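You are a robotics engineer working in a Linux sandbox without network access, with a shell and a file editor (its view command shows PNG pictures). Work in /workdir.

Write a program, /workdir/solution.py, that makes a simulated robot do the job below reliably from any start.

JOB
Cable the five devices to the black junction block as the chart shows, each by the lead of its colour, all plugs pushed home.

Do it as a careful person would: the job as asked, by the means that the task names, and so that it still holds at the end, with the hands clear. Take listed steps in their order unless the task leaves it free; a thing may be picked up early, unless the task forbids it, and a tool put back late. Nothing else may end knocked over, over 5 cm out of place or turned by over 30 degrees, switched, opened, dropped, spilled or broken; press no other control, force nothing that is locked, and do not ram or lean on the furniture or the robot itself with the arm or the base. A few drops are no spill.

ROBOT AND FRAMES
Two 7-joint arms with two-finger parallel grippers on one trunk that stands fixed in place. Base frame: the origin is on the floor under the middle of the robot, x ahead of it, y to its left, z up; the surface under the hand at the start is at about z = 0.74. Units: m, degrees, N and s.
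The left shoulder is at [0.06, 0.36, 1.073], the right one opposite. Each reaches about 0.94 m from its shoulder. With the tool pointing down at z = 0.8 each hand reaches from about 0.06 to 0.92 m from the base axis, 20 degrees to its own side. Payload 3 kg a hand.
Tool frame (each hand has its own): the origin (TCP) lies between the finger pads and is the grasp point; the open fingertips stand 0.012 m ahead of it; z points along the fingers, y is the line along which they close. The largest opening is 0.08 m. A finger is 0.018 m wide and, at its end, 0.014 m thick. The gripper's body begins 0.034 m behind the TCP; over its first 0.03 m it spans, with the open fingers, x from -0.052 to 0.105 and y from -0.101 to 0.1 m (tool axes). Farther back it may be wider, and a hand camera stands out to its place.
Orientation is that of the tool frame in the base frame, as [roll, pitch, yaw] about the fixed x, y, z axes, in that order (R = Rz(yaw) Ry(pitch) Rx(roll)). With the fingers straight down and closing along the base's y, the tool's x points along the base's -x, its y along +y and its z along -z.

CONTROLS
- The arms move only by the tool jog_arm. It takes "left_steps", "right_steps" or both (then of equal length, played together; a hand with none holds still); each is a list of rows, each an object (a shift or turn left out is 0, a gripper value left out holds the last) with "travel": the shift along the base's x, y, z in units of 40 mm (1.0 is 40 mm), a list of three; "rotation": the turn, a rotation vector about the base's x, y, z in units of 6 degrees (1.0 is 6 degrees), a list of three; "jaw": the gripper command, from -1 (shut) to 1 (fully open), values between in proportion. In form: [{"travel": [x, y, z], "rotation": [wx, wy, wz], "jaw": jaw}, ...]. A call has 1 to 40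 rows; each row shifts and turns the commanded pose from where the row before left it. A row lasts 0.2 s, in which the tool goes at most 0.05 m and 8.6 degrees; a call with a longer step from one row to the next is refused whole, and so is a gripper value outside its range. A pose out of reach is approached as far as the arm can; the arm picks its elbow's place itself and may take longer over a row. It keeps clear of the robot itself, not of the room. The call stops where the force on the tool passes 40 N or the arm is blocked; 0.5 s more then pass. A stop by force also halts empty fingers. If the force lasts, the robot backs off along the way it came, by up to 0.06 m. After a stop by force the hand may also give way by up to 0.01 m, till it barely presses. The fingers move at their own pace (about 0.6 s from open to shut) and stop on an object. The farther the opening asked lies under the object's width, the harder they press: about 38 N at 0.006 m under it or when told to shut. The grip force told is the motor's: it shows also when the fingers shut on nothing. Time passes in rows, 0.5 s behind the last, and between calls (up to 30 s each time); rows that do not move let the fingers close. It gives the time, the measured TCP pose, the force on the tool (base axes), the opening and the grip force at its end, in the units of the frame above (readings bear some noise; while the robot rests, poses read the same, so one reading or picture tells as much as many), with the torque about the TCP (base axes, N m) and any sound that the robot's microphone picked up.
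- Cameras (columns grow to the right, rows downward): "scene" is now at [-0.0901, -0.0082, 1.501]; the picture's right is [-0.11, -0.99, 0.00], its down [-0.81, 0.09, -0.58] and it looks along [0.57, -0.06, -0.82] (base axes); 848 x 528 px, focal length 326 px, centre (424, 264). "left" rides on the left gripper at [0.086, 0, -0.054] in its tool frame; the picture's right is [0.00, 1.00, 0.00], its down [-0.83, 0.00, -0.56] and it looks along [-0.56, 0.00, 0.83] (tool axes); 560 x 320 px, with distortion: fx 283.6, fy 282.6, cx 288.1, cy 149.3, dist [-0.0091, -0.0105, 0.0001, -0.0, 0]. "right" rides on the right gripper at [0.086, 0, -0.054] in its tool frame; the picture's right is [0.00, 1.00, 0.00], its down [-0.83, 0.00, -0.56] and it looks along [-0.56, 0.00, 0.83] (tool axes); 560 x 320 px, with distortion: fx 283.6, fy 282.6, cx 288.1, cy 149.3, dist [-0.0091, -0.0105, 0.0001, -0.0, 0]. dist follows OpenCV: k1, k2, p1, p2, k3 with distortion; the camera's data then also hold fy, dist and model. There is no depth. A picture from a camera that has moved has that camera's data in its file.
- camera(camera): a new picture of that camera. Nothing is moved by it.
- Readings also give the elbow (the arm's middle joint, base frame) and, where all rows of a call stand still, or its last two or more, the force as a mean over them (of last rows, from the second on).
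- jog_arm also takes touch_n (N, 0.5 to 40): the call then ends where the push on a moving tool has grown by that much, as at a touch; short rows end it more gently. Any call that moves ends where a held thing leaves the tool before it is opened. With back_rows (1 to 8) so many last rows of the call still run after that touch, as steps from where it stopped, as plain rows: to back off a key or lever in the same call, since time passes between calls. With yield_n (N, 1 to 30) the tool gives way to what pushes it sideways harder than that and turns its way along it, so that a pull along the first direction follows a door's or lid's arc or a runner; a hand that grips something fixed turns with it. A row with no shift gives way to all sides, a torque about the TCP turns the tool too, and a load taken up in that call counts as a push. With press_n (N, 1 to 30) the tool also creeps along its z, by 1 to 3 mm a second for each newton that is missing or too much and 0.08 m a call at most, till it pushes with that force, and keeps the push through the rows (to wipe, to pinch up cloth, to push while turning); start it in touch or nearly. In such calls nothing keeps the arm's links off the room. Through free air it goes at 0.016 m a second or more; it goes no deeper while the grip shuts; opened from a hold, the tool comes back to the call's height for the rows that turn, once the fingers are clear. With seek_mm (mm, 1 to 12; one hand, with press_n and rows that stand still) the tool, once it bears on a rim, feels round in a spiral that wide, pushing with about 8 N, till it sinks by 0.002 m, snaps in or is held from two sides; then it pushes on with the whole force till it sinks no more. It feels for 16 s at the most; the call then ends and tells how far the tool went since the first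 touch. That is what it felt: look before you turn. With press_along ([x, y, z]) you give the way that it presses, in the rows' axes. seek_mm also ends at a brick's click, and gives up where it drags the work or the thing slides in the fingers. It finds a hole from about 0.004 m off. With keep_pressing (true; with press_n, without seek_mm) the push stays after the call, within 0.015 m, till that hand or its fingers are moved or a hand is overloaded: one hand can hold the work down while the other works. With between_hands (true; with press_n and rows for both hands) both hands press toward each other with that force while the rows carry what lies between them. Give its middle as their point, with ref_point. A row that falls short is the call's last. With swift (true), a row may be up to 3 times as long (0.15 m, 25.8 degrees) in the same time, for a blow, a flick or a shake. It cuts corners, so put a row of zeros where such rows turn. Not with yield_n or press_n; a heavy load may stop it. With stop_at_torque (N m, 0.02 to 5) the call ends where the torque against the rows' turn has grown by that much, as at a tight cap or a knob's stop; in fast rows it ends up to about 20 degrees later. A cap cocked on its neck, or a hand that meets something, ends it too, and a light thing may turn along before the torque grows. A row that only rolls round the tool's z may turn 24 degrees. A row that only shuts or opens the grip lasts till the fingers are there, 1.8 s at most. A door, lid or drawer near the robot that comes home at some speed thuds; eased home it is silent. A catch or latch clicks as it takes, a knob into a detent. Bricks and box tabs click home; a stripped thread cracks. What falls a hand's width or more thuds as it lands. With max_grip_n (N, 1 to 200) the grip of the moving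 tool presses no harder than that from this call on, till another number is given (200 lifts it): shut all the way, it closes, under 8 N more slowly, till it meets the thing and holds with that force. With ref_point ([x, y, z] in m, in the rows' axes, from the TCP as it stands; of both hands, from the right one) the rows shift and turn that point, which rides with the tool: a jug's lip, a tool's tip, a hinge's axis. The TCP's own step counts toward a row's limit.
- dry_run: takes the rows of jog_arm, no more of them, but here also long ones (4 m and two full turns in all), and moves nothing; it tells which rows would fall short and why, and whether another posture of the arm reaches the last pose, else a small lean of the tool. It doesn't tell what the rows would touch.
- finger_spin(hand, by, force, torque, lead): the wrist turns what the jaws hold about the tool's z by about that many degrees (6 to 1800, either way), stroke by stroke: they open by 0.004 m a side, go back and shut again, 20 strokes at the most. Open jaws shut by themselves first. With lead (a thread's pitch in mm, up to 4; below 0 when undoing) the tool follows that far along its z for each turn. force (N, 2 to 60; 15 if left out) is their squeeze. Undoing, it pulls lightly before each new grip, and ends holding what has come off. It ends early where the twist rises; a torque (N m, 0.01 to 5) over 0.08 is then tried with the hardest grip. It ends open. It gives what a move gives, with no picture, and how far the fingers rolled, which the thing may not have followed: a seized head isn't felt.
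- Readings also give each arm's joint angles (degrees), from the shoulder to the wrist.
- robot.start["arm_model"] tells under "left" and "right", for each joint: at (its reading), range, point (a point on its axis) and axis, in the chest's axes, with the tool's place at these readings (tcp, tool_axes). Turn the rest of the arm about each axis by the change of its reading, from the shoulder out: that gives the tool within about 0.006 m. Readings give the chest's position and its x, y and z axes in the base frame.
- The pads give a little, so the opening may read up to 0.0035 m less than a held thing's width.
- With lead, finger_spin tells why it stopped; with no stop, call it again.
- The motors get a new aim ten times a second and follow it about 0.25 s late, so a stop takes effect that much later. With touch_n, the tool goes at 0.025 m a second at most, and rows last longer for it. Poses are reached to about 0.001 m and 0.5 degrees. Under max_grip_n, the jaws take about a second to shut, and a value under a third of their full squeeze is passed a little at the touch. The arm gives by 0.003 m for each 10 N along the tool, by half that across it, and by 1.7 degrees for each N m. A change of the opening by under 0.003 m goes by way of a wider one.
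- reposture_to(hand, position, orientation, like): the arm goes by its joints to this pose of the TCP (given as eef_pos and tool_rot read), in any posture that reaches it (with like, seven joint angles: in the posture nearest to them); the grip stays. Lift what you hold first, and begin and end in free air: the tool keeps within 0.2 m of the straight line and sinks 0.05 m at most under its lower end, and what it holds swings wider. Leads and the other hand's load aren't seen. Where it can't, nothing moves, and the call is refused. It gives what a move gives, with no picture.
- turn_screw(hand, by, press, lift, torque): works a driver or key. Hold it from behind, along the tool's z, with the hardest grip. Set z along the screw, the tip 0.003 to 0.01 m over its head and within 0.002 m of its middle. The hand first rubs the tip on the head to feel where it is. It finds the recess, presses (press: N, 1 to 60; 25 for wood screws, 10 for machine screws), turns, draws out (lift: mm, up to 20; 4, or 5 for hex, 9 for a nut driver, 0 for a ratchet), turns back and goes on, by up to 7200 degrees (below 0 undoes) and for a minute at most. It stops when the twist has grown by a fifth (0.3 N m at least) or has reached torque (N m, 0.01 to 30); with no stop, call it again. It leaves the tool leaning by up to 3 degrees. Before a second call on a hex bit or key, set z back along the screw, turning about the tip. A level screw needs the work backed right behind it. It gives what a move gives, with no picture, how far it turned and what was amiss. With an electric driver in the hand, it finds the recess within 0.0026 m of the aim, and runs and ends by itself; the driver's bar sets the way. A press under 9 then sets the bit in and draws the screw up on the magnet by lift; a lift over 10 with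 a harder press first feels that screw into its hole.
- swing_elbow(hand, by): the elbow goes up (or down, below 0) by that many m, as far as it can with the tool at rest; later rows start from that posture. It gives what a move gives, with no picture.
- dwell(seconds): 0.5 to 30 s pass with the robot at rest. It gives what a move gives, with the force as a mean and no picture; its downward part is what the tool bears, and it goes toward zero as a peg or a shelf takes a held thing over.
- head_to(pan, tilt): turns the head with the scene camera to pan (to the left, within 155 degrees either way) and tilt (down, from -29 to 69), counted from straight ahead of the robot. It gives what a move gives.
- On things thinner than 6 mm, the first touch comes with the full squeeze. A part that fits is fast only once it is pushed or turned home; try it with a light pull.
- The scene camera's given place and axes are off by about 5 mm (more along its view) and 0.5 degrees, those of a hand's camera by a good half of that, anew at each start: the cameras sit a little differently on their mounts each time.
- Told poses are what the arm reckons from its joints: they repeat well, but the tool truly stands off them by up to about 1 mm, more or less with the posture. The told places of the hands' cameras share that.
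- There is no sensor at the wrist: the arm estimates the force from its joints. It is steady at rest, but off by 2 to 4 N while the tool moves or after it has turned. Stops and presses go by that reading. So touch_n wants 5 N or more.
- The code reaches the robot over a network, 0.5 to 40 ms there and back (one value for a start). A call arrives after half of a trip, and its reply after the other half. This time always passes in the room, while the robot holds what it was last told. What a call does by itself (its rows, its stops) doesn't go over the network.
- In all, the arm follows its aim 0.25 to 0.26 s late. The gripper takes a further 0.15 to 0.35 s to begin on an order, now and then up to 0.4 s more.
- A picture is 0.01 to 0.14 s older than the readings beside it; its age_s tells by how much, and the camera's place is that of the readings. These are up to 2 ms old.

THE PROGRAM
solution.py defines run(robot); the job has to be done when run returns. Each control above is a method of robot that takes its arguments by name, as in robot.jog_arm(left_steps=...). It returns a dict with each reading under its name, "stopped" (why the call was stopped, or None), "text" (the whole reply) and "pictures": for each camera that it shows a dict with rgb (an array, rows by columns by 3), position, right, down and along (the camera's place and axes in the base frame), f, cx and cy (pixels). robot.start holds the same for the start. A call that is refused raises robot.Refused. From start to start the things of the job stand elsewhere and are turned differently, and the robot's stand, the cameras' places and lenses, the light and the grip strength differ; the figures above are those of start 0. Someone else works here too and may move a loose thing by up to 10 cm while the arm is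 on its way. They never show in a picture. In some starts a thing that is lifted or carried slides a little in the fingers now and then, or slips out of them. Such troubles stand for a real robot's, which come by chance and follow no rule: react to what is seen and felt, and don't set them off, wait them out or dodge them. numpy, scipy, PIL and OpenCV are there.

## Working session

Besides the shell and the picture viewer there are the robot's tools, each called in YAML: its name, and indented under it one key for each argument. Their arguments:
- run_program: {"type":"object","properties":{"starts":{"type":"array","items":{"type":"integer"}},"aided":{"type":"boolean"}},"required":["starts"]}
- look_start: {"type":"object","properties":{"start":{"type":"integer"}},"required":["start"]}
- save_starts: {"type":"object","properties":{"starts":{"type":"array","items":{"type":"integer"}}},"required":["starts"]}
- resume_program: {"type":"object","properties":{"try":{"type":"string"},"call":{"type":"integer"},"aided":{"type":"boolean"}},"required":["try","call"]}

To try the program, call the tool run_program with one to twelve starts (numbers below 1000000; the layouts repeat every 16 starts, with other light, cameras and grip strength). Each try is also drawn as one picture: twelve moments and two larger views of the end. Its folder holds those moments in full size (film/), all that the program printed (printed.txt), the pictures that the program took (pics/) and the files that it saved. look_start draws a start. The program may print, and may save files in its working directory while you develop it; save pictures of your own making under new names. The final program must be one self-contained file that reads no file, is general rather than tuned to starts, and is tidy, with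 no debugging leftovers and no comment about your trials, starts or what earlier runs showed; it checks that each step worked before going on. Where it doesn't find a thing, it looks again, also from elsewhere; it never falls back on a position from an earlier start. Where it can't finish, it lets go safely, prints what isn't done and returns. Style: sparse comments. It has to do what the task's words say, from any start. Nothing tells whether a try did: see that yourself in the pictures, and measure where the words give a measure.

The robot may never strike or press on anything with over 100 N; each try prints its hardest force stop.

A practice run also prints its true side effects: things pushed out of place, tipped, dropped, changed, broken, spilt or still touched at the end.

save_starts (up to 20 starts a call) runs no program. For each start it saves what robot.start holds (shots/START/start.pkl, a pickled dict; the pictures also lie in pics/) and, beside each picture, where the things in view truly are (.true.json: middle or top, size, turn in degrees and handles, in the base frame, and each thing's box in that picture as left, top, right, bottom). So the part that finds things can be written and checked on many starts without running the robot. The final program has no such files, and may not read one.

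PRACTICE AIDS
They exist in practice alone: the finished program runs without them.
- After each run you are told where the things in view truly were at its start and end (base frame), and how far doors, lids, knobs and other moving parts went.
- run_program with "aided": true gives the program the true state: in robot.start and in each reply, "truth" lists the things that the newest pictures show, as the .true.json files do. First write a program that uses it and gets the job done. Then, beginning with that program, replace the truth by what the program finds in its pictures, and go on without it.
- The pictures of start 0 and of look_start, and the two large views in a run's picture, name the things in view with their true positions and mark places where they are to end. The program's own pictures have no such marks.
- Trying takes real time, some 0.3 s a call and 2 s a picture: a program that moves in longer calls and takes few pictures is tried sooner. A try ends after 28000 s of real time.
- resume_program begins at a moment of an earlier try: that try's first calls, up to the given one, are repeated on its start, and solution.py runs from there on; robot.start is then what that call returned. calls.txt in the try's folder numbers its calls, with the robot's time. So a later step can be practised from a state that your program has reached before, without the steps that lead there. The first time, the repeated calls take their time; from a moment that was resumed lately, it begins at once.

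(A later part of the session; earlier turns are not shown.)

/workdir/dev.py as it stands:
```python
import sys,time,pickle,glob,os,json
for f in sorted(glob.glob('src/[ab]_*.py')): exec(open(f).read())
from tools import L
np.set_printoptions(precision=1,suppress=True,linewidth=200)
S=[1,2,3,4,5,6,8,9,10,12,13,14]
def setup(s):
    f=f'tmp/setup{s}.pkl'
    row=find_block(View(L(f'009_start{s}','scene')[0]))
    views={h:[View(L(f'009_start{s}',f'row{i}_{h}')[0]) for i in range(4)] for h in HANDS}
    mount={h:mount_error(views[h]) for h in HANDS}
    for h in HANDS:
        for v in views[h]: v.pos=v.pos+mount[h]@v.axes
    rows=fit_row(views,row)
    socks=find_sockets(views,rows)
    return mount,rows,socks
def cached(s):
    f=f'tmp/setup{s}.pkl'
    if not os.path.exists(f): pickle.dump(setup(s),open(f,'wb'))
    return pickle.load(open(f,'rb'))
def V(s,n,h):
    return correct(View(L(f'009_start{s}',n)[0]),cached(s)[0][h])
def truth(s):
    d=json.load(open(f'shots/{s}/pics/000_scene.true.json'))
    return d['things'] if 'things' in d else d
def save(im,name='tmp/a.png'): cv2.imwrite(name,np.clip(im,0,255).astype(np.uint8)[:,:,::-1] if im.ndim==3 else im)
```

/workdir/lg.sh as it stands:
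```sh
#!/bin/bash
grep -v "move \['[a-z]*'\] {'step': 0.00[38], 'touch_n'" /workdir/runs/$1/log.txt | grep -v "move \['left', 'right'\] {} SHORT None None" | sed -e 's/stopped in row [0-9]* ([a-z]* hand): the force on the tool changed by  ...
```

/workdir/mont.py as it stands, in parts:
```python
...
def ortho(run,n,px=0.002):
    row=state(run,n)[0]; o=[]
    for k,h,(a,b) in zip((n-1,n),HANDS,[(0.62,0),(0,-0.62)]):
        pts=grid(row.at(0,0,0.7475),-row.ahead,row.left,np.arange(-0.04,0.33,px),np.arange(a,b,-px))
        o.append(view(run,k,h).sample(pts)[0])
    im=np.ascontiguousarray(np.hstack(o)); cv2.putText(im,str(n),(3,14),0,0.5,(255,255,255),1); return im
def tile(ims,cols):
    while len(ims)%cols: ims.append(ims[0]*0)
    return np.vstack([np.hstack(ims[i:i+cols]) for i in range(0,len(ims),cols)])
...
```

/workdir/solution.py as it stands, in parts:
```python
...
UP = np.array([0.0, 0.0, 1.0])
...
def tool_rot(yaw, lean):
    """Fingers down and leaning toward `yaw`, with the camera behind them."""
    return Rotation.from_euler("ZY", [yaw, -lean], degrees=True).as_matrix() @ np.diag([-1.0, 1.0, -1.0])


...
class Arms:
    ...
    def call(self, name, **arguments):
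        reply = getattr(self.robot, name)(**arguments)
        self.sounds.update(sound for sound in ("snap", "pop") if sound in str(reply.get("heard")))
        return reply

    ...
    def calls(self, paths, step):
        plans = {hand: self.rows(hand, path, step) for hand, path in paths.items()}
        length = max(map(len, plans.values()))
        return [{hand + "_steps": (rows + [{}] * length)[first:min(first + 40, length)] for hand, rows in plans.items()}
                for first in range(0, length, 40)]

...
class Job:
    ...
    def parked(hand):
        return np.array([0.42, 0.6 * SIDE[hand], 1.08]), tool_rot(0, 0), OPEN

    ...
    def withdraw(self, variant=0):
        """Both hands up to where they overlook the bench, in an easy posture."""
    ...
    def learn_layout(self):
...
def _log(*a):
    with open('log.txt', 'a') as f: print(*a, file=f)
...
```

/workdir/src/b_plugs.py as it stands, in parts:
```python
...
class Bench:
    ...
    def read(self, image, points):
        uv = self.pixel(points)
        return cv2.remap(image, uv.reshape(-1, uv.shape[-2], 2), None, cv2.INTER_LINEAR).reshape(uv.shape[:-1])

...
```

View /workdir/runs/013_start10/film.png

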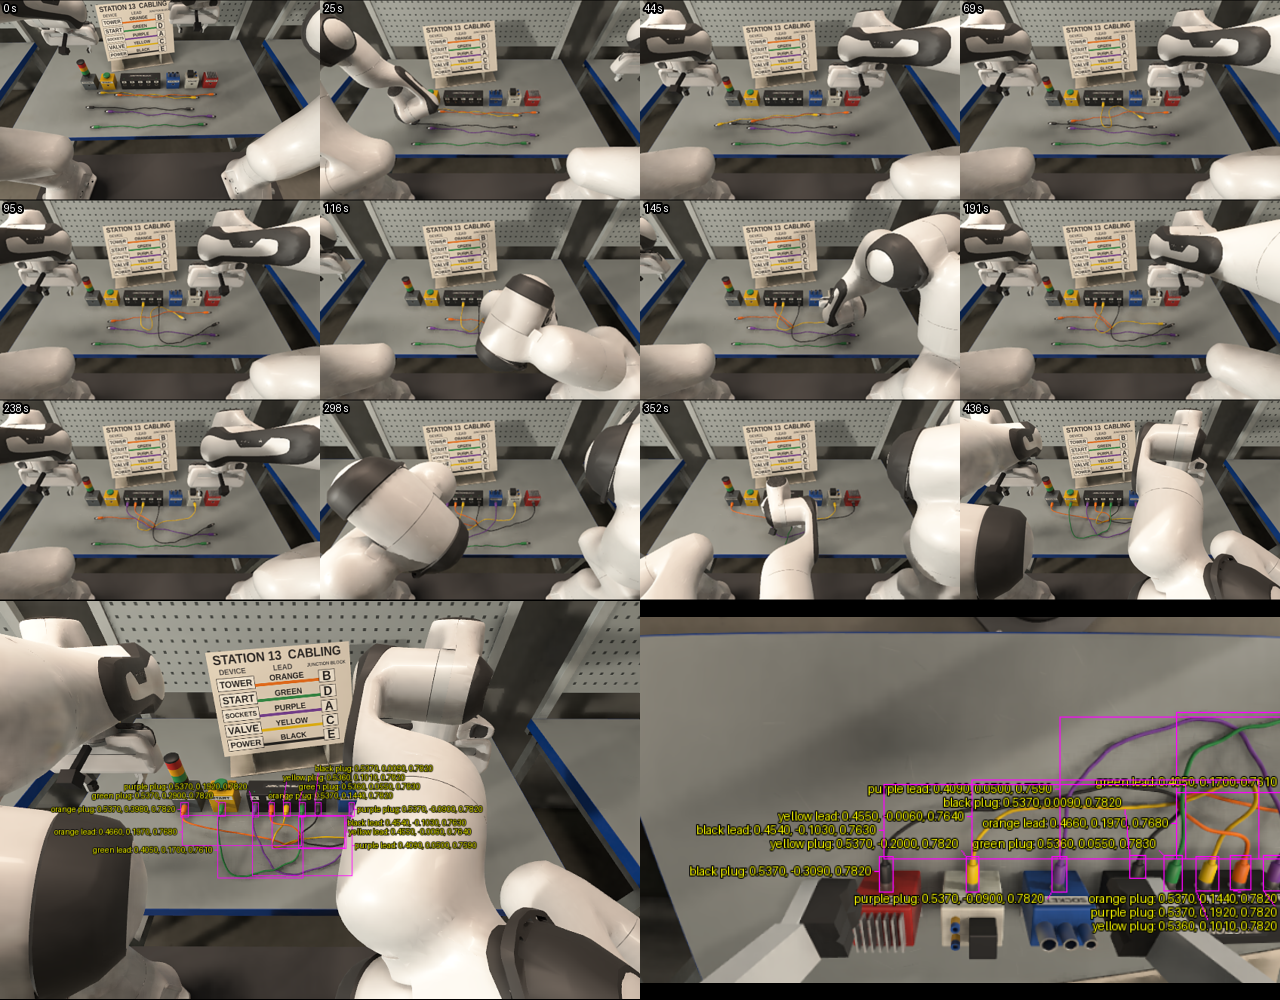

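```bash
cd /workdir && grep -n "40 N" runs/013_start13/calls.txt | cut -c1-400; grep -c . runs/013_start13/calls.txt; head -c 1500 runs/013_start13/calls.txt | tail -c 700; for s in 10 9; do echo == $s; ./lg.sh 013_start$s 130 | grep -v "survey\|take True\|close v.*final"; done
```

```text
210
3 s jog_arm
48 66.3 s jog_arm
49 69.2 s jog_arm
50 69.2 s camera
51 69.3 s camera
52 70.5 s dry_run
53 73.0 s jog_arm
54 73.0 s camera
55 75.0 s jog_arm
56 76.5 s jog_arm
57 77.5 s jog_arm
58 81.0 s jog_arm
59 83.5 s jog_arm
60 84.5 s jog_arm
61 86.8 s jog_arm
62 86.9 s camera
63 87.0 s camera
64 88.2 s dry_run
65 90.8 s jog_arm
66 90.9 s camera
67 92.3 s jog_arm
68 93.7 s jog_arm
69 94.8 s jog_arm
70 97.9 s jog_arm
71 100.5 s jog_arm
72 101.6 s jog_arm
73 103.9 s jog_arm
74 103.9 s camera
75 104.0 s camera
76 105.2 s dry_run
77 108.2 s jog_arm
78 108.3 s camera
79 112.6 s jog_arm
80 114.0 s jog_arm
81 115.1 s jog_arm
82 118.4 s jog_arm
83 121.0 s jog_arm
84 122.1 s jog_arm
85 125.0 s jog_ar== 10
layout True [0.553 0.098 0. ] {left: ([-0.7, 0. , -0.3]), right: ([-3.8, 0.7, -2.3])} 12.1
 choose (left, yellow, d0.028 u0.221, to 0.000, ends, 1, 1.86)
 close v10 (off, ([1. , 1.8, 0. ]), 0.78, ends, 26, z0.7621, 1.86)
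 move [left] {step: 0.03} SHORT None None 
 put True d0.133 u0.355 z0.7716
 reposture left True [ -9. -33. 3. 151. -0. 77. -7.] 43.0
 choose (left, yellow, d0.135 u0.338, to 0.000, final, 103, 0.0)
 push True [ 0.6 1. -0.2] w 0.0139 snap h [-122. -30. 156. 138. 5. -2. 33.]
 reposture left True [ -9. -33. 3. 151. -0. 77. -7.] 67.6
 choose (left, black, d0.129 u0.265, to -0.092, final, 86, 0.0)
 push True [-0.8 0.6 -0.8] w 0.0134 snap [-107. -38. 150. 127. 22. 7. 29.]
 reposture left True [ -9. -33. 3. 151. -0. 77. -7.] 93.2
 choose (right, orange, d0.053 u-0.365, to 0.046, ends, 1, 1.72)
 close v19 (off, ([ 2.5, -0.5, 0. ]), 0.85, ends, 12, z0.7620, 1.73)
 put True d0.138 u-0.473 z0.7608
 choose (right, orange, d0.142 u-0.464, to 0.046, final, -89, 0.0)
 push True [-0.5 1.3 -1. ] w 0.0137 snap stopped in row 5 (right hand): it sank and bears again, or is held fro [-85. -63. 129. 99
 choose (right, yellow, d0.118 u-0.340, to -0.299, final, -83, 0.0)
 move [right] {step: 0.01} SHORT None None 
 push False [-8.3 3.5 10.2] w 0.0134 None None [-137. -23. 162. 150. 10. -10. 16.]
 put True d0.129 u-0.307 z0.7569
 choose (right, yellow, d0.131 u-0.321, to -0.299, final, -92, 0.32)
 push True [ 1.2 0.1 -0.3] w 0.0137 snap stopped in row 10 (right hand): the force on the tool changed by as mu [-139. -26. 159. 1
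 reposture right True [ 23. -27. 2. 146. 7. 75. 21.] 213.2
 choose (left, purple, d0.160 u0.156, to 0.092, final, 82, 0.0)
 push True [-0.5 1. -1.3] w 0.0134 snap h [-137. -26. 160. 146. 0. -9. 26.]
 reposture left True [ -9. -33. 3. 151. -0. 77. -7.] 236.9
 choose (right, purple, d0.196 u-0.366, to -0.189, final, -91, 0.0)
 push True [ 1.2 0.5 -0. ] w 0.0137 snap [-123. -30. 156. 138. -4. -2. 42.]
 reposture right True [ 23. -27. 2. 146. 7. 75. 21.] 260.0
 choose (right, black, d0.139 u-0.382, to -0.408, final, -71, 0.0)
 push True [-1.4 -0.6 -0.8] w 0.0137 snap stopped in row 10 (right hand): the force on the tool changed by as mu [-92. -58. 115. 1
 choose (left, orange, d0.084 u0.241, to 0.299, ends, -3, 1.73)
 close v40 (off, ([1. , 1.8, 0. ]), 0.86, ends, 12, z0.7620, 1.73)
 put True d0.131 u0.257 z0.7619
 choose (left, orange, d0.133 u0.243, to 0.299, final, 88, 0.0)
 push True [-1.2 1.1 0. ] w 0.0137 snap [-104. -57. 114. 142. 109. 42. -74.]
 choose (right, green, d0.250 u-0.319, to -0.046, final, -86, 0.0)
 push True [ 0.6 0.8 -0.3] w 0.0137 snap [-69. -81. 110. 112. 88. 49. 1.]
 cannot follow left [0.275 0.385 0.756] 66
 cannot follow left [0.276 0.388 0.754] 66
 cannot follow left [0.276 0.388 0.754] -114
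 cannot follow left [0.28 0.396 0.762] -23
 cannot follow right [0.275 0.385 0.756] 66
 cannot follow left [0.28 0.396 0.762] 155
 cannot follow left [0.276 0.388 0.754] -76
 cannot follow right [0.276 0.388 0.754] 66
 cannot follow right [0.276 0.388 0.754] -114
 cannot follow right [0.28 0.396 0.762] -23
 cannot follow right [0.28 0.396 0.762] 155
 cannot follow right [0.276 0.388 0.754] -76
 choose None
 cannot follow left [0.259 0.349 0.753] 72
 cannot follow left [0.259 0.349 0.753] -108
 cannot follow left [0.255 0.333 0.753] 78
 cannot follow left [0.259 0.349 0.755] 72
 cannot follow left [0.255 0.333 0.753] -102
 cannot follow left [0.265 0.363 0.753] 63
 cannot follow left [0.259 0.349 0.755] -108
 cannot follow left [0.251 0.314 0.753] 82
 cannot follow left [0.255 0.333 0.755] 78
 cannot follow left [0.251 0.314 0.753] -98
 cannot follow left [0.255 0.333 0.755] -102
 cannot follow left [0.259 0.349 0.753] 47
 cannot follow left [0.251 0.298 0.753] 87
 cannot follow left [0.265 0.363 0.755] 63
 cannot follow left [0.265 0.363 0.753] -117
 cannot follow left [0.251 0.298 0.753] -93
 tugged green 0.189
 cannot follow left [0.276 0.385 0.756] 67
 cannot follow left [0.277 0.388 0.754] 67
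 cannot follow left [0.277 0.388 0.754] -113
 cannot follow left [0.28 0.396 0.762] -22
 cannot follow right [0.276 0.385 0.756] 67
 cannot follow left [0.28 0.396 0.762] 156
 cannot follow left [0.277 0.388 0.754] -75
 cannot follow right [0.277 0.388 0.754] 67
 cannot follow right [0.277 0.388 0.754] -113
 cannot follow right [0.28 0.396 0.762] -22
 cannot follow right [0.28 0.396 0.762] 156
 cannot follow right [0.277 0.388 0.754] -75
 choose None
 put True d0.146 u0.027 z0.7551
 tugged green 0.189
 choose None
 take False w 0.0 z0.7569
 tugged green 0.189
 choose None
 move [left] {step: 0.03} SHORT None None 
 put True d0.221 u-0.012 z0.7557
 tugged green 0.189
 choose None
 move [left] {step: 0.03} SHORT None None 
 put True d0.218 u0.007 z0.7550
 tugged green 0.189
 reposture left True [-24. -32. -1. 146. -7. 80. -23.] 392.9
 choose (left, green, d0.070 u0.355, to 0.189, ends, -25, 1.8)
 close v59 (off, ([1.4, 2.9, 0. ]), 0.84, ends, 12, z0.7620, 1.8)
 put True d0.128 u0.394 z0.7616
 choose (left, green, d0.135 u0.376, to 0.189, final, 48, 0.6)
 push True [-1.3 1.1 -0.6] w 0.0137 snap [-102. -44. 125. 139. 104. 23. -64.]
 check_row v70 []
== 9
layout True [0.554 0.049 0. ] {left: ([ 1.9, 0.5, -6.1]), right: ([ 1.3, 0.6, -2.2])} 12.5
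 choose (left, yellow, d0.036 u0.101, to -0.000, ends, -2, 1.87)
 close v10 (off, ([-1.5, 1.9, 0. ]), 0.79, ends, 20, z0.7625, 1.81)
 put True d0.179 u0.125 z0.7625
 choose (left, purple, d0.132 u0.262, to 0.092, final, 88, 0.0)
 push True [ 1.3 1. -1.6] w 0.0139 snap [-131. -28. 156. 141. -18. -4. 48.]
 reposture left True [ 1. -34. 1. 151. 1. 78. 2.] 60.1
 choose (right, orange, d0.044 u-0.194, to 0.046, side, -10, 2.15)
 close v16 (off, ([2.5, 2.7, 0. ]), 0.82, side, 24, z0.7558, 2.15)
 put True d0.132 u-0.272 z0.7559
 reposture right True [ 18. -30. -1. 149. 4. 76. 16.] 81.2
 choose (right, orange, d0.140 u-0.296, to 0.046, final, -47, 0.36)
 move [right] {step: 0.01} SHORT None None 
 push False [13.9 -1.3 0.9] w 0.0136 None None [-84. -61. 128. 106. 56. 31. 16.]
 put True d0.132 u-0.289 z0.7608
 choose (right, orange, d0.137 u-0.297, to 0.046, final, -45, 0.32)
 push True [-0.9 0.6 0. ] w 0.0139 snap stopped in row 10 (right hand): the force on the tool changed by as mu [-87. -55. 134. 109
 choose (left, yellow, d0.200 u0.101, to -0.000, final, 113, 0.0)
 push True [ 1.7 1.3 -0.7] w 0.0136 snap h [-100. -40. 144. 128. 53. 8. 1.]
 choose (right, purple, d0.168 u-0.332, to -0.190, final, -86, 0.0)
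 push True [-1.3 0.8 0.9] w 0.0139 snap stopped in row 10 (right hand): the force on the tool changed by as mu [-127. -29. 160. 14
 reposture right True [ 18. -30. -0. 149. 4. 76. 16.] 202.5
 choose (left, orange, d0.107 u0.173, to 0.300, final, 38, 0.3)
 push True [-1. 1.1 -0.7] w 0.0139 snap h [-158. -27. 149. 146. -57. -17. 55.]
 move [left] {} SHORT None None [(([0.483, 0.35 , 0.88 ]), ([-123., -28., 110., 137., -117., -33., 118.]))]
 reposture left True [ 1. -34. 1. 151. 1. 78. 1.] 222.2
 reposture right True [ 16. -31. 1. 149. 5. 76. 16.] 223.5
 choose (right, green, d0.210 u-0.414, to -0.046, final, -89, 0.0)
 push True [-2.4 0.3 0.3] w 0.0136 snap stopped in row 10 (right hand): the force on the tool changed by as mu [-108. -38. 151. 12
 reposture right True [ 18. -30. -0. 149. 4. 76. 16.] 246.1
 choose (left, green, d0.273 u0.143, to 0.189, final, 45, 0.3)
 push True [ 1.1 1.3 -3.1] w 0.0133 snap stopped in row 5 (left hand): it sank and bears again, or is held from [-89. -53. 119. 13
 choose (right, yellow, d0.067 u-0.401, to -0.300, ends, 22, 1.79)
 close v40 (off, ([2. , 0.5, 0. ]), 0.85, ends, 12, z0.7620, 1.79)
 put True d0.129 u-0.437 z0.7618
 choose (right, yellow, d0.136 u-0.417, to -0.300, final, -80, 0.0)
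 push True [-0.8 0.9 0.5] w 0.0139 snap stopped in row 5 (right hand): it sank and bears again, or is held fro [-143. -27. 150. 14
 reposture right True [ 17. -30. 0. 149. 5. 76. 16.] 313.1
 choose (left, black, d0.245 u0.231, to -0.092, final, 100, 0.0)
 push True [ 0.6 1.5 -0.6] w 0.0139 snap [-69. -81. 109. 113. 89. 50. 0.]
 cannot follow right [ 0.293 -0.374 0.756] -123
 cannot follow right [ 0.291 -0.377 0.754] -123
 cannot follow right [ 0.291 -0.377 0.754] 57
 cannot follow right [ 0.291 -0.377 0.754] 37
 cannot follow right [ 0.287 -0.384 0.762] -34
 cannot follow right [ 0.287 -0.384 0.762] 148
 cannot follow right [ 0.291 -0.377 0.754] 19
 cannot follow left [ 0.293 -0.374 0.756] -123
 cannot follow left [ 0.291 -0.377 0.754] -123
 cannot follow left [ 0.291 -0.377 0.754] 57
 cannot follow left [ 0.291 -0.377 0.754] 37
 cannot follow left [ 0.287 -0.384 0.762] -34
 cannot follow left [ 0.287 -0.384 0.762] 148
 cannot follow left [ 0.291 -0.377 0.754] 19
 choose None
 cannot follow right [ 0.309 -0.352 0.753] 58
 cannot follow right [ 0.317 -0.335 0.753] 67
 cannot follow right [ 0.309 -0.352 0.755] 58
 put True d0.132 u-0.368 z0.7549
 tugged black -0.410
 choose (right, black, d0.136 u-0.431, to -0.410, final, -82, 0.0)
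 push True [-0.3 0.8 0.5] w 0.0139 snap stopped in row 10 (right hand): the force on the tool changed by as mu [-90. -80. 108. 144
 check_row v59 []
```

```bash
cd /workdir && grep survey runs/013_start1/log.txt | cut -c1-250 | head -14; grep survey runs/013_start13/log.txt | cut -c1-250;  python - <<'E'
exec(open('mont.py').read().split("if __name__")[0])
save(tile([ortho('013_start1',n,0.0016) for n in (9,12,30,45)]+[ortho('013_start13',n,0.0016) for n in (9,21,48,52)],2))
E
```

```text
T17 survey v9 or(95,306,95|0.89) or(16,-218,-87|0.81) gr(258,194,88|0.87) gr(272,-336,-91|0.84) pu(192,-392,-92|0.86) pu(171,139,87|0.78) ye(110,195,115|0.88) ye(39,-329,-83|0.79) bl(210,-206,-95|0.91) bl(166,324,85|0.86)
T43 survey v12 or(98,194,57|0.85) or(30,-265,-43|0.81) gr(258,194,88|0.88) gr(272,-336,-91|0.86) pu(192,-392,-93|0.86) pu(170,139,87|0.78) ye(10,-388,-84|0.79) bl(209,-206,-95|0.91) bl(165,323,85|0.86)
T63 survey v15 or(98,194,57|0.86) or(31,-265,-44|0.83) gr(259,186,77|0.87) gr(276,-336,-81|0.85) pu(170,139,87|0.87) pu(191,-392,-94|0.86) ye(10,-388,-84|0.77) bl(212,-336,-55|0.81)
T81 survey v18 or(63,180,48|0.82) or(31,-266,-39|0.81) gr(259,187,77|0.88) gr(276,-336,-81|0.85) pu(186,-368,-90|0.86) ye(10,-388,-85|0.78) bl(219,-340,-50|0.81)
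T98 survey v21 or(32,-266,-39|0.81) or(63,180,48|0.81) gr(259,187,77|0.87) gr(276,-337,-81|0.86) pu(156,-344,-84|0.88) ye(10,-389,-84|0.79) bl(220,-340,-51|0.86)
T116 survey v24 or(32,-266,-39|0.83) or(63,180,48|0.80) gr(276,-337,-81|0.86) gr(259,186,77|0.86) ye(10,-389,-84|0.80) bl(219,-340,-51|0.87)
T138 survey v27 or(32,-266,-39|0.83) or(63,180,48|0.81) gr(235,190,43|0.88) ye(10,-389,-84|0.78) bl(219,-340,-51|0.88)
T158 survey v30 or(32,-266,-38|0.82) or(63,180,48|0.62) ye(10,-389,-84|0.78) bl(219,-340,-51|0.86)
T172 survey v33 or(132,261,54|0.86) or(62,-218,-62|0.86) ye(12,-391,-79|0.74) bl(219,-340,-51|0.87)
T190 survey v36 or(97,-159,-67|0.73) ye(13,-392,-74|0.71) bl(219,-340,-51|0.87)
T205 survey v39 or(135,-122,-57|0.86) ye(14,-393,-74|0.73) bl(221,-343,-49|0.87)
T221 survey v42 ye(13,-392,-73|0.71) bl(255,-226,-89|0.91)
T245 survey v45 ye(13,-393,-77|0.71)
T267 survey v47 ye(98,-329,-39|0.86)
T16 survey v9 or(125,-235,-85|0.89) or(154,298,91|0.88) gr(243,-418,-89|0.85) gr(251,116,90|0.82) pu(37,-234,-95|0.86) pu(108,288,94|0.86) ye(82,-392,-87|0.85) ye(60,138,92|0.84) bl(202,123,97|0.86) bl(131,-406,-81|0.85)
T35 survey v12 or(137,411,59|0.85) gr(243,-419,-89|0.86) gr(249,116,90|0.79) pu(105,287,93|0.88) pu(38,-235,-95|0.86) ye(83,-393,-87|0.86) ye(57,137,92|0.85) bl(134,-393,-82|0.83) bl(233,131,105|0.82)
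T50 survey v15 or(137,412,59|0.85) gr(242,-418,-89|0.84) gr(250,116,90|0.80) pu(105,288,94|0.88) pu(37,-234,-96|0.86) ye(134,137,93|0.87) ye(82,-393,-87|0.86) bl(133,-391,-82|0.83) bl(234,131,105|0.81)
T69 survey v18 or(150,354,76|0.88) gr(242,-418,-89|0.85) gr(249,116,89|0.77) pu(105,288,94|0.87) pu(37,-235,-96|0.86) ye(81,-436,-98|0.86) bl(133,-392,-82|0.83) bl(233,131,105|0.81)
T87 survey v21 or(158,338,75|0.87) gr(242,-418,-89|0.85) gr(250,118,89|0.78) pu(17,-289,-81|0.81) ye(81,-436,-98|0.86) bl(133,-391,-82|0.83) bl(235,133,105|0.79)
T104 survey v24 gr(243,-418,-89|0.85) gr(250,116,90|0.77) pu(14,-294,-82|0.80) ye(82,-436,-98|0.85) bl(133,-391,-82|0.83) bl(234,131,105|0.81)
T125 survey v27 gr(239,249,55|0.84) pu(14,-294,-82|0.82) ye(82,-436,-97|0.86) bl(233,131,105|0.86) bl(133,-392,-82|0.84)
T143 survey v30 pu(14,-293,-83|0.81) ye(81,-436,-97|0.85) bl(133,-391,-81|0.83) bl(206,136,91|0.70)
T155 survey v33 pu(14,-294,-82|0.82) ye(81,-437,-97|0.86) bl(135,-372,-81|0.84) bl(203,156,94|0.74)
T172 survey v36 pu(14,-295,-81|0.81) ye(81,-437,-97|0.86) bl(200,184,82|0.85) bl(141,-343,-81|0.84)
T190 survey v39 pu(14,-294,-82|0.83) ye(82,-437,-97|0.86) bl(117,-389,-39|0.76)
T207 survey v42 pu(14,-299,-80|0.85) ye(130,-431,-78|0.87) bl(117,-389,-38|0.79)
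T229 survey v45 bl(118,-391,-39|0.84)
T251 survey v48 
T254 survey v50 pu(14,-297,-80|0.67)
T268 survey v52 pu(89,-221,-29|0.83)
T283 survey v55 
```

View /workdir/tmp/a.png

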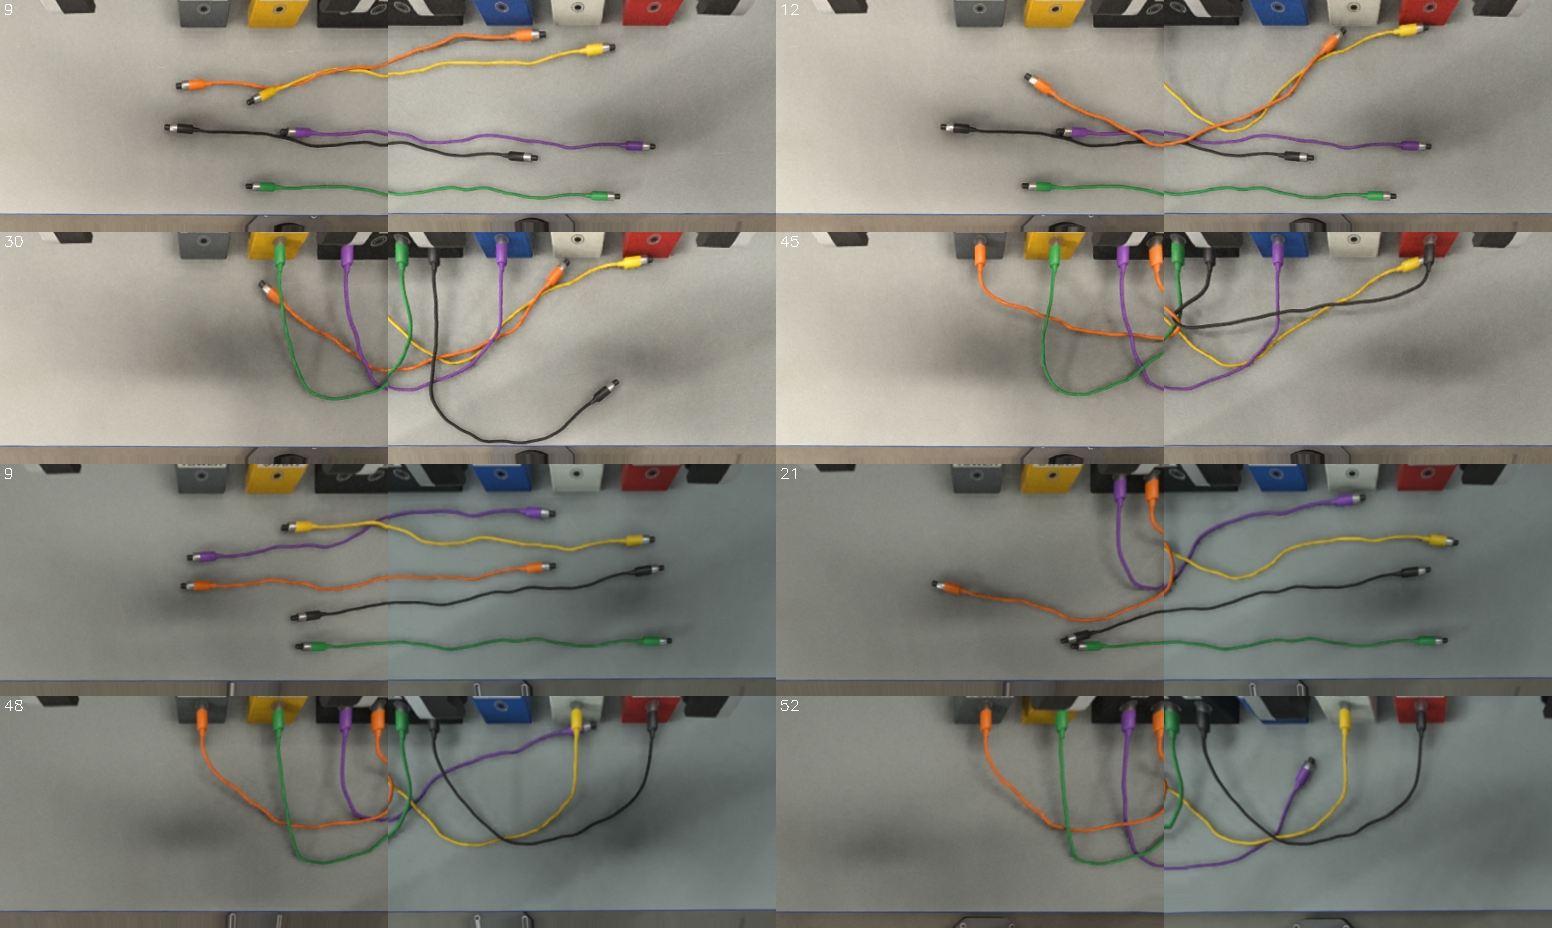

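```bash
cd /workdir && cat > exp2.py <<'E'


def run(robot):
    j = Job(robot); j.learn_layout(); j.withdraw()
    hand = 'left'
    for y in (0.26, 0.37, 0.47):
        for x in (0.22, 0.25, 0.28, 0.31):
            out = []
            for yaw, lean, roll in ((90, 20, 0), (90, 4, 0), (90, 4, 12), (90, 4, 22), (-90, 4, 0), (-90, 4, 12), (45, 4, 0), (45, -20, 0), (0, 12, 0), (0, -12, 0), (0, -25, 0), (135, 20, 0), (-135, 20, 0)):
                rot = Rotation.from_euler('y', roll, degrees=True).as_matrix() @ tool_rot(yaw, lean)
                p = np.array([x, y, 0.758])
                paths = {hand: [(p + 0.11 * UP, rot), (p, rot)], 'right': [j.parked('right')]}
                t = j.arms.call('dry_run', **j.arms.calls(paths, 0.5)[0])['text']
                out.append('%d/%d/%d' % (yaw, lean, roll) if 'fall short' not in t else '-')
                if (x, y, yaw) == (0.28, 0.37, 90): _log(t[:600])
            _log(x, y, ' '.join(out))
    hand = 'right'
    for x, y in ((0.276, 0.388), (0.276, 0.3), (0.24, 0.3), (0.31, 0.388)):
        for yaw, lean in ((90, 20), (90, 30), (67, 20), (0, 20)):
            p = np.array([x, y, 0.758]); rot = tool_rot(yaw, lean)
            t = j.arms.call('dry_run', **j.arms.calls({hand: [(p + 0.11 * UP, rot), (p, rot)], 'left': [j.parked('left')]}, 0.5)[0])['text']
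            _log('R', x, y, yaw, lean, t[:300] if 'fall short' in t else 'ok')
E
cat exp2.py >> solution.py
```

```text
(no output)
```

run_program:
  starts: [10]

```text
start 10: the program ran to its end; ended at 22 s after 185 calls; force stops 0; side effects: none; picture: runs/014_start10/film.png
truly, at the start (base frame, m): orange lead middle [0.501, -0.045, 0.746]; orange plug middle [0.509, 0.228, 0.747], turned 176.0 degrees; orange plug middle [0.502, -0.317, 0.747], turned -179.0 degrees; green lead middle [0.305, 0.048, 0.743]; green plug middle [0.303, 0.32, 0.747], turned -180.0 degrees; green plug middle [0.307, -0.224, 0.747], turned -180.0 degrees; purple lead middle [0.375, -0.008, 0.743]; purple plug middle [0.396, 0.263, 0.747], turned 176.0 degrees; purple plug middle [0.354, -0.279, 0.747], turned 176.0 degrees; yellow lead middle [0.507, 0.059, 0.743]; yellow plug middle [0.527, 0.329, 0.747], turned 180.0 degrees; yellow plug middle [0.481, -0.211, 0.747], turned 178.0 degrees; black lead middle [0.414, 0.101, 0.743]; black plug middle [0.426, 0.373, 0.747], turned 178.0 degrees; black plug middle [0.403, -0.171, 0.747], turned 178.0 degrees; cabling chart middle [0.836, 0.113, 0.918], turned -79.0 degrees
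truly, at the end (base frame, m): orange lead middle [0.501, -0.045, 0.746]; orange plug middle [0.509, 0.228, 0.747], turned 176.0 degrees; orange plug middle [0.502, -0.317, 0.747], turned -179.0 degrees; green lead middle [0.305, 0.048, 0.743]; green plug middle [0.303, 0.32, 0.747], turned -180.0 degrees; green plug middle [0.307, -0.224, 0.747], turned -180.0 degrees; purple lead middle [0.375, -0.008, 0.743]; purple plug middle [0.396, 0.263, 0.747], turned 176.0 degrees; purple plug middle [0.354, -0.279, 0.747], turned 176.0 degrees; yellow lead middle [0.507, 0.059, 0.743]; yellow plug middle [0.527, 0.329, 0.747], turned 180.0 degrees; yellow plug middle [0.481, -0.211, 0.747], turned 178.0 degrees; black lead middle [0.414, 0.101, 0.743]; black plug middle [0.426, 0.373, 0.747], turned 178.0 degrees; black plug middle [0.403, -0.171, 0.747], turned 178.0 degrees
```

```bash
cd /workdir && cat runs/014_start10/log.txt | cut -c1-420
```

```text
layout True [0.553 0.098 0.   ] {'left': array([-0.7,  0. , -0.3]), 'right': array([-3.8,  0.7, -2.3])} 12.7
0.22 0.26 - - - 90/4/22 - - - - - - 0/-25/0 - -
0.25 0.26 - - 90/4/12 90/4/22 - - - - - - 0/-25/0 135/20/0 -
0.28 0.26 90/20/0 - 90/4/12 90/4/22 - -90/4/12 - 45/-20/0 - 0/-12/0 0/-25/0 135/20/0 -135/20/0
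0.31 0.26 90/20/0 90/4/0 90/4/12 90/4/22 -90/4/0 -90/4/12 45/4/0 45/-20/0 - 0/-12/0 0/-25/0 135/20/0 -135/20/0
0.22 0.37 - - - - - - - - - - 0/-25/0 - -
0.25 0.37 - - - 90/4/22 - - - - - - 0/-25/0 - -
left hand would fall short: row 2, 3 (row 2: the arm would meet the robot's body; short by 0.075 m and 34.0 degrees; another posture of the arm reaches the last pose)
left hand would fall short: row 2, 3 (row 2: joint 2, 4 at its end (1 is at the shoulder); short by 0.049 m and 21.0 degrees; another posture of the arm reaches the last pose)
every row is in reach
every row is in reach
0.28 0.37 - - 90/4/12 90/4/22 - -90/4/12 - 45/-20/0 - 0/-12/0 0/-25/0 135/20/0 -135/20/0
0.31 0.37 - - 90/4/12 90/4/22 - -90/4/12 - 45/-20/0 - 0/-12/0 0/-25/0 135/20/0 -135/20/0
0.22 0.47 - - - 90/4/22 - - - 45/-20/0 - - 0/-25/0 - -
0.25 0.47 - - - 90/4/22 - -90/4/12 - 45/-20/0 - 0/-12/0 0/-25/0 - -135/20/0
0.28 0.47 - - 90/4/12 90/4/22 - -90/4/12 - 45/-20/0 - 0/-12/0 0/-25/0 135/20/0 -135/20/0
0.31 0.47 - 90/4/0 90/4/12 90/4/22 -90/4/0 -90/4/12 45/4/0 45/-20/0 - 0/-12/0 0/-25/0 135/20/0 -135/20/0
R 0.276 0.388 90 20 ok
R 0.276 0.388 90 30 ok
R 0.276 0.388 67 20 ok
R 0.276 0.388 0 20 right hand would fall short: row 2, 3 (row 2: the arm would meet the other arm; short by 0.045 m and 2.0 degrees; no clear posture reaches the last pose from here; it does with the tool turned by [20.0, 21.0, 7.0] degrees about the base axes)
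R 0.276 0.3 90 20 ok
R 0.276 0.3 90 30 ok
R 0.276 0.3 67 20 ok
R 0.276 0.3 0 20 right hand would fall short: row 3 (row 3: the arm would meet the robot's body; short by 0.043 m and 0.0 degrees; another posture of the arm reaches the last pose)
R 0.24 0.3 90 20 right hand would fall short: row 3 (row 3: the arm would meet the robot's body; short by 0.027 m and 0.0 degrees; no clear posture reaches the last pose from here; it does with the tool turned by [-11.0, 10.0, 4.0] degrees about the base axes)
R 0.24 0.3 90 30 ok
R 0.24 0.3 67 20 right hand would fall short: row 3 (row 3: the arm would meet the robot's body; short by 0.066 m and 0.0 degrees; no clear posture reaches the last pose from here; it does with the tool turned by [6.0, 13.0, 5.0] degrees about the base axes)
R 0.24 0.3 0 20 right hand would fall short: row 2, 3 (row 2: the arm would meet the other arm; short by 0.007 m and 0.0 degrees; no clear posture reaches the last pose from here; it does with the tool turned by [0.0, 30.0, 0.0] degrees about the base axes)
R 0.31 0.388 90 20 ok
R 0.31 0.388 90 30 ok
R 0.31 0.388 67 20 ok
R 0.31 0.388 0 20 ok
```

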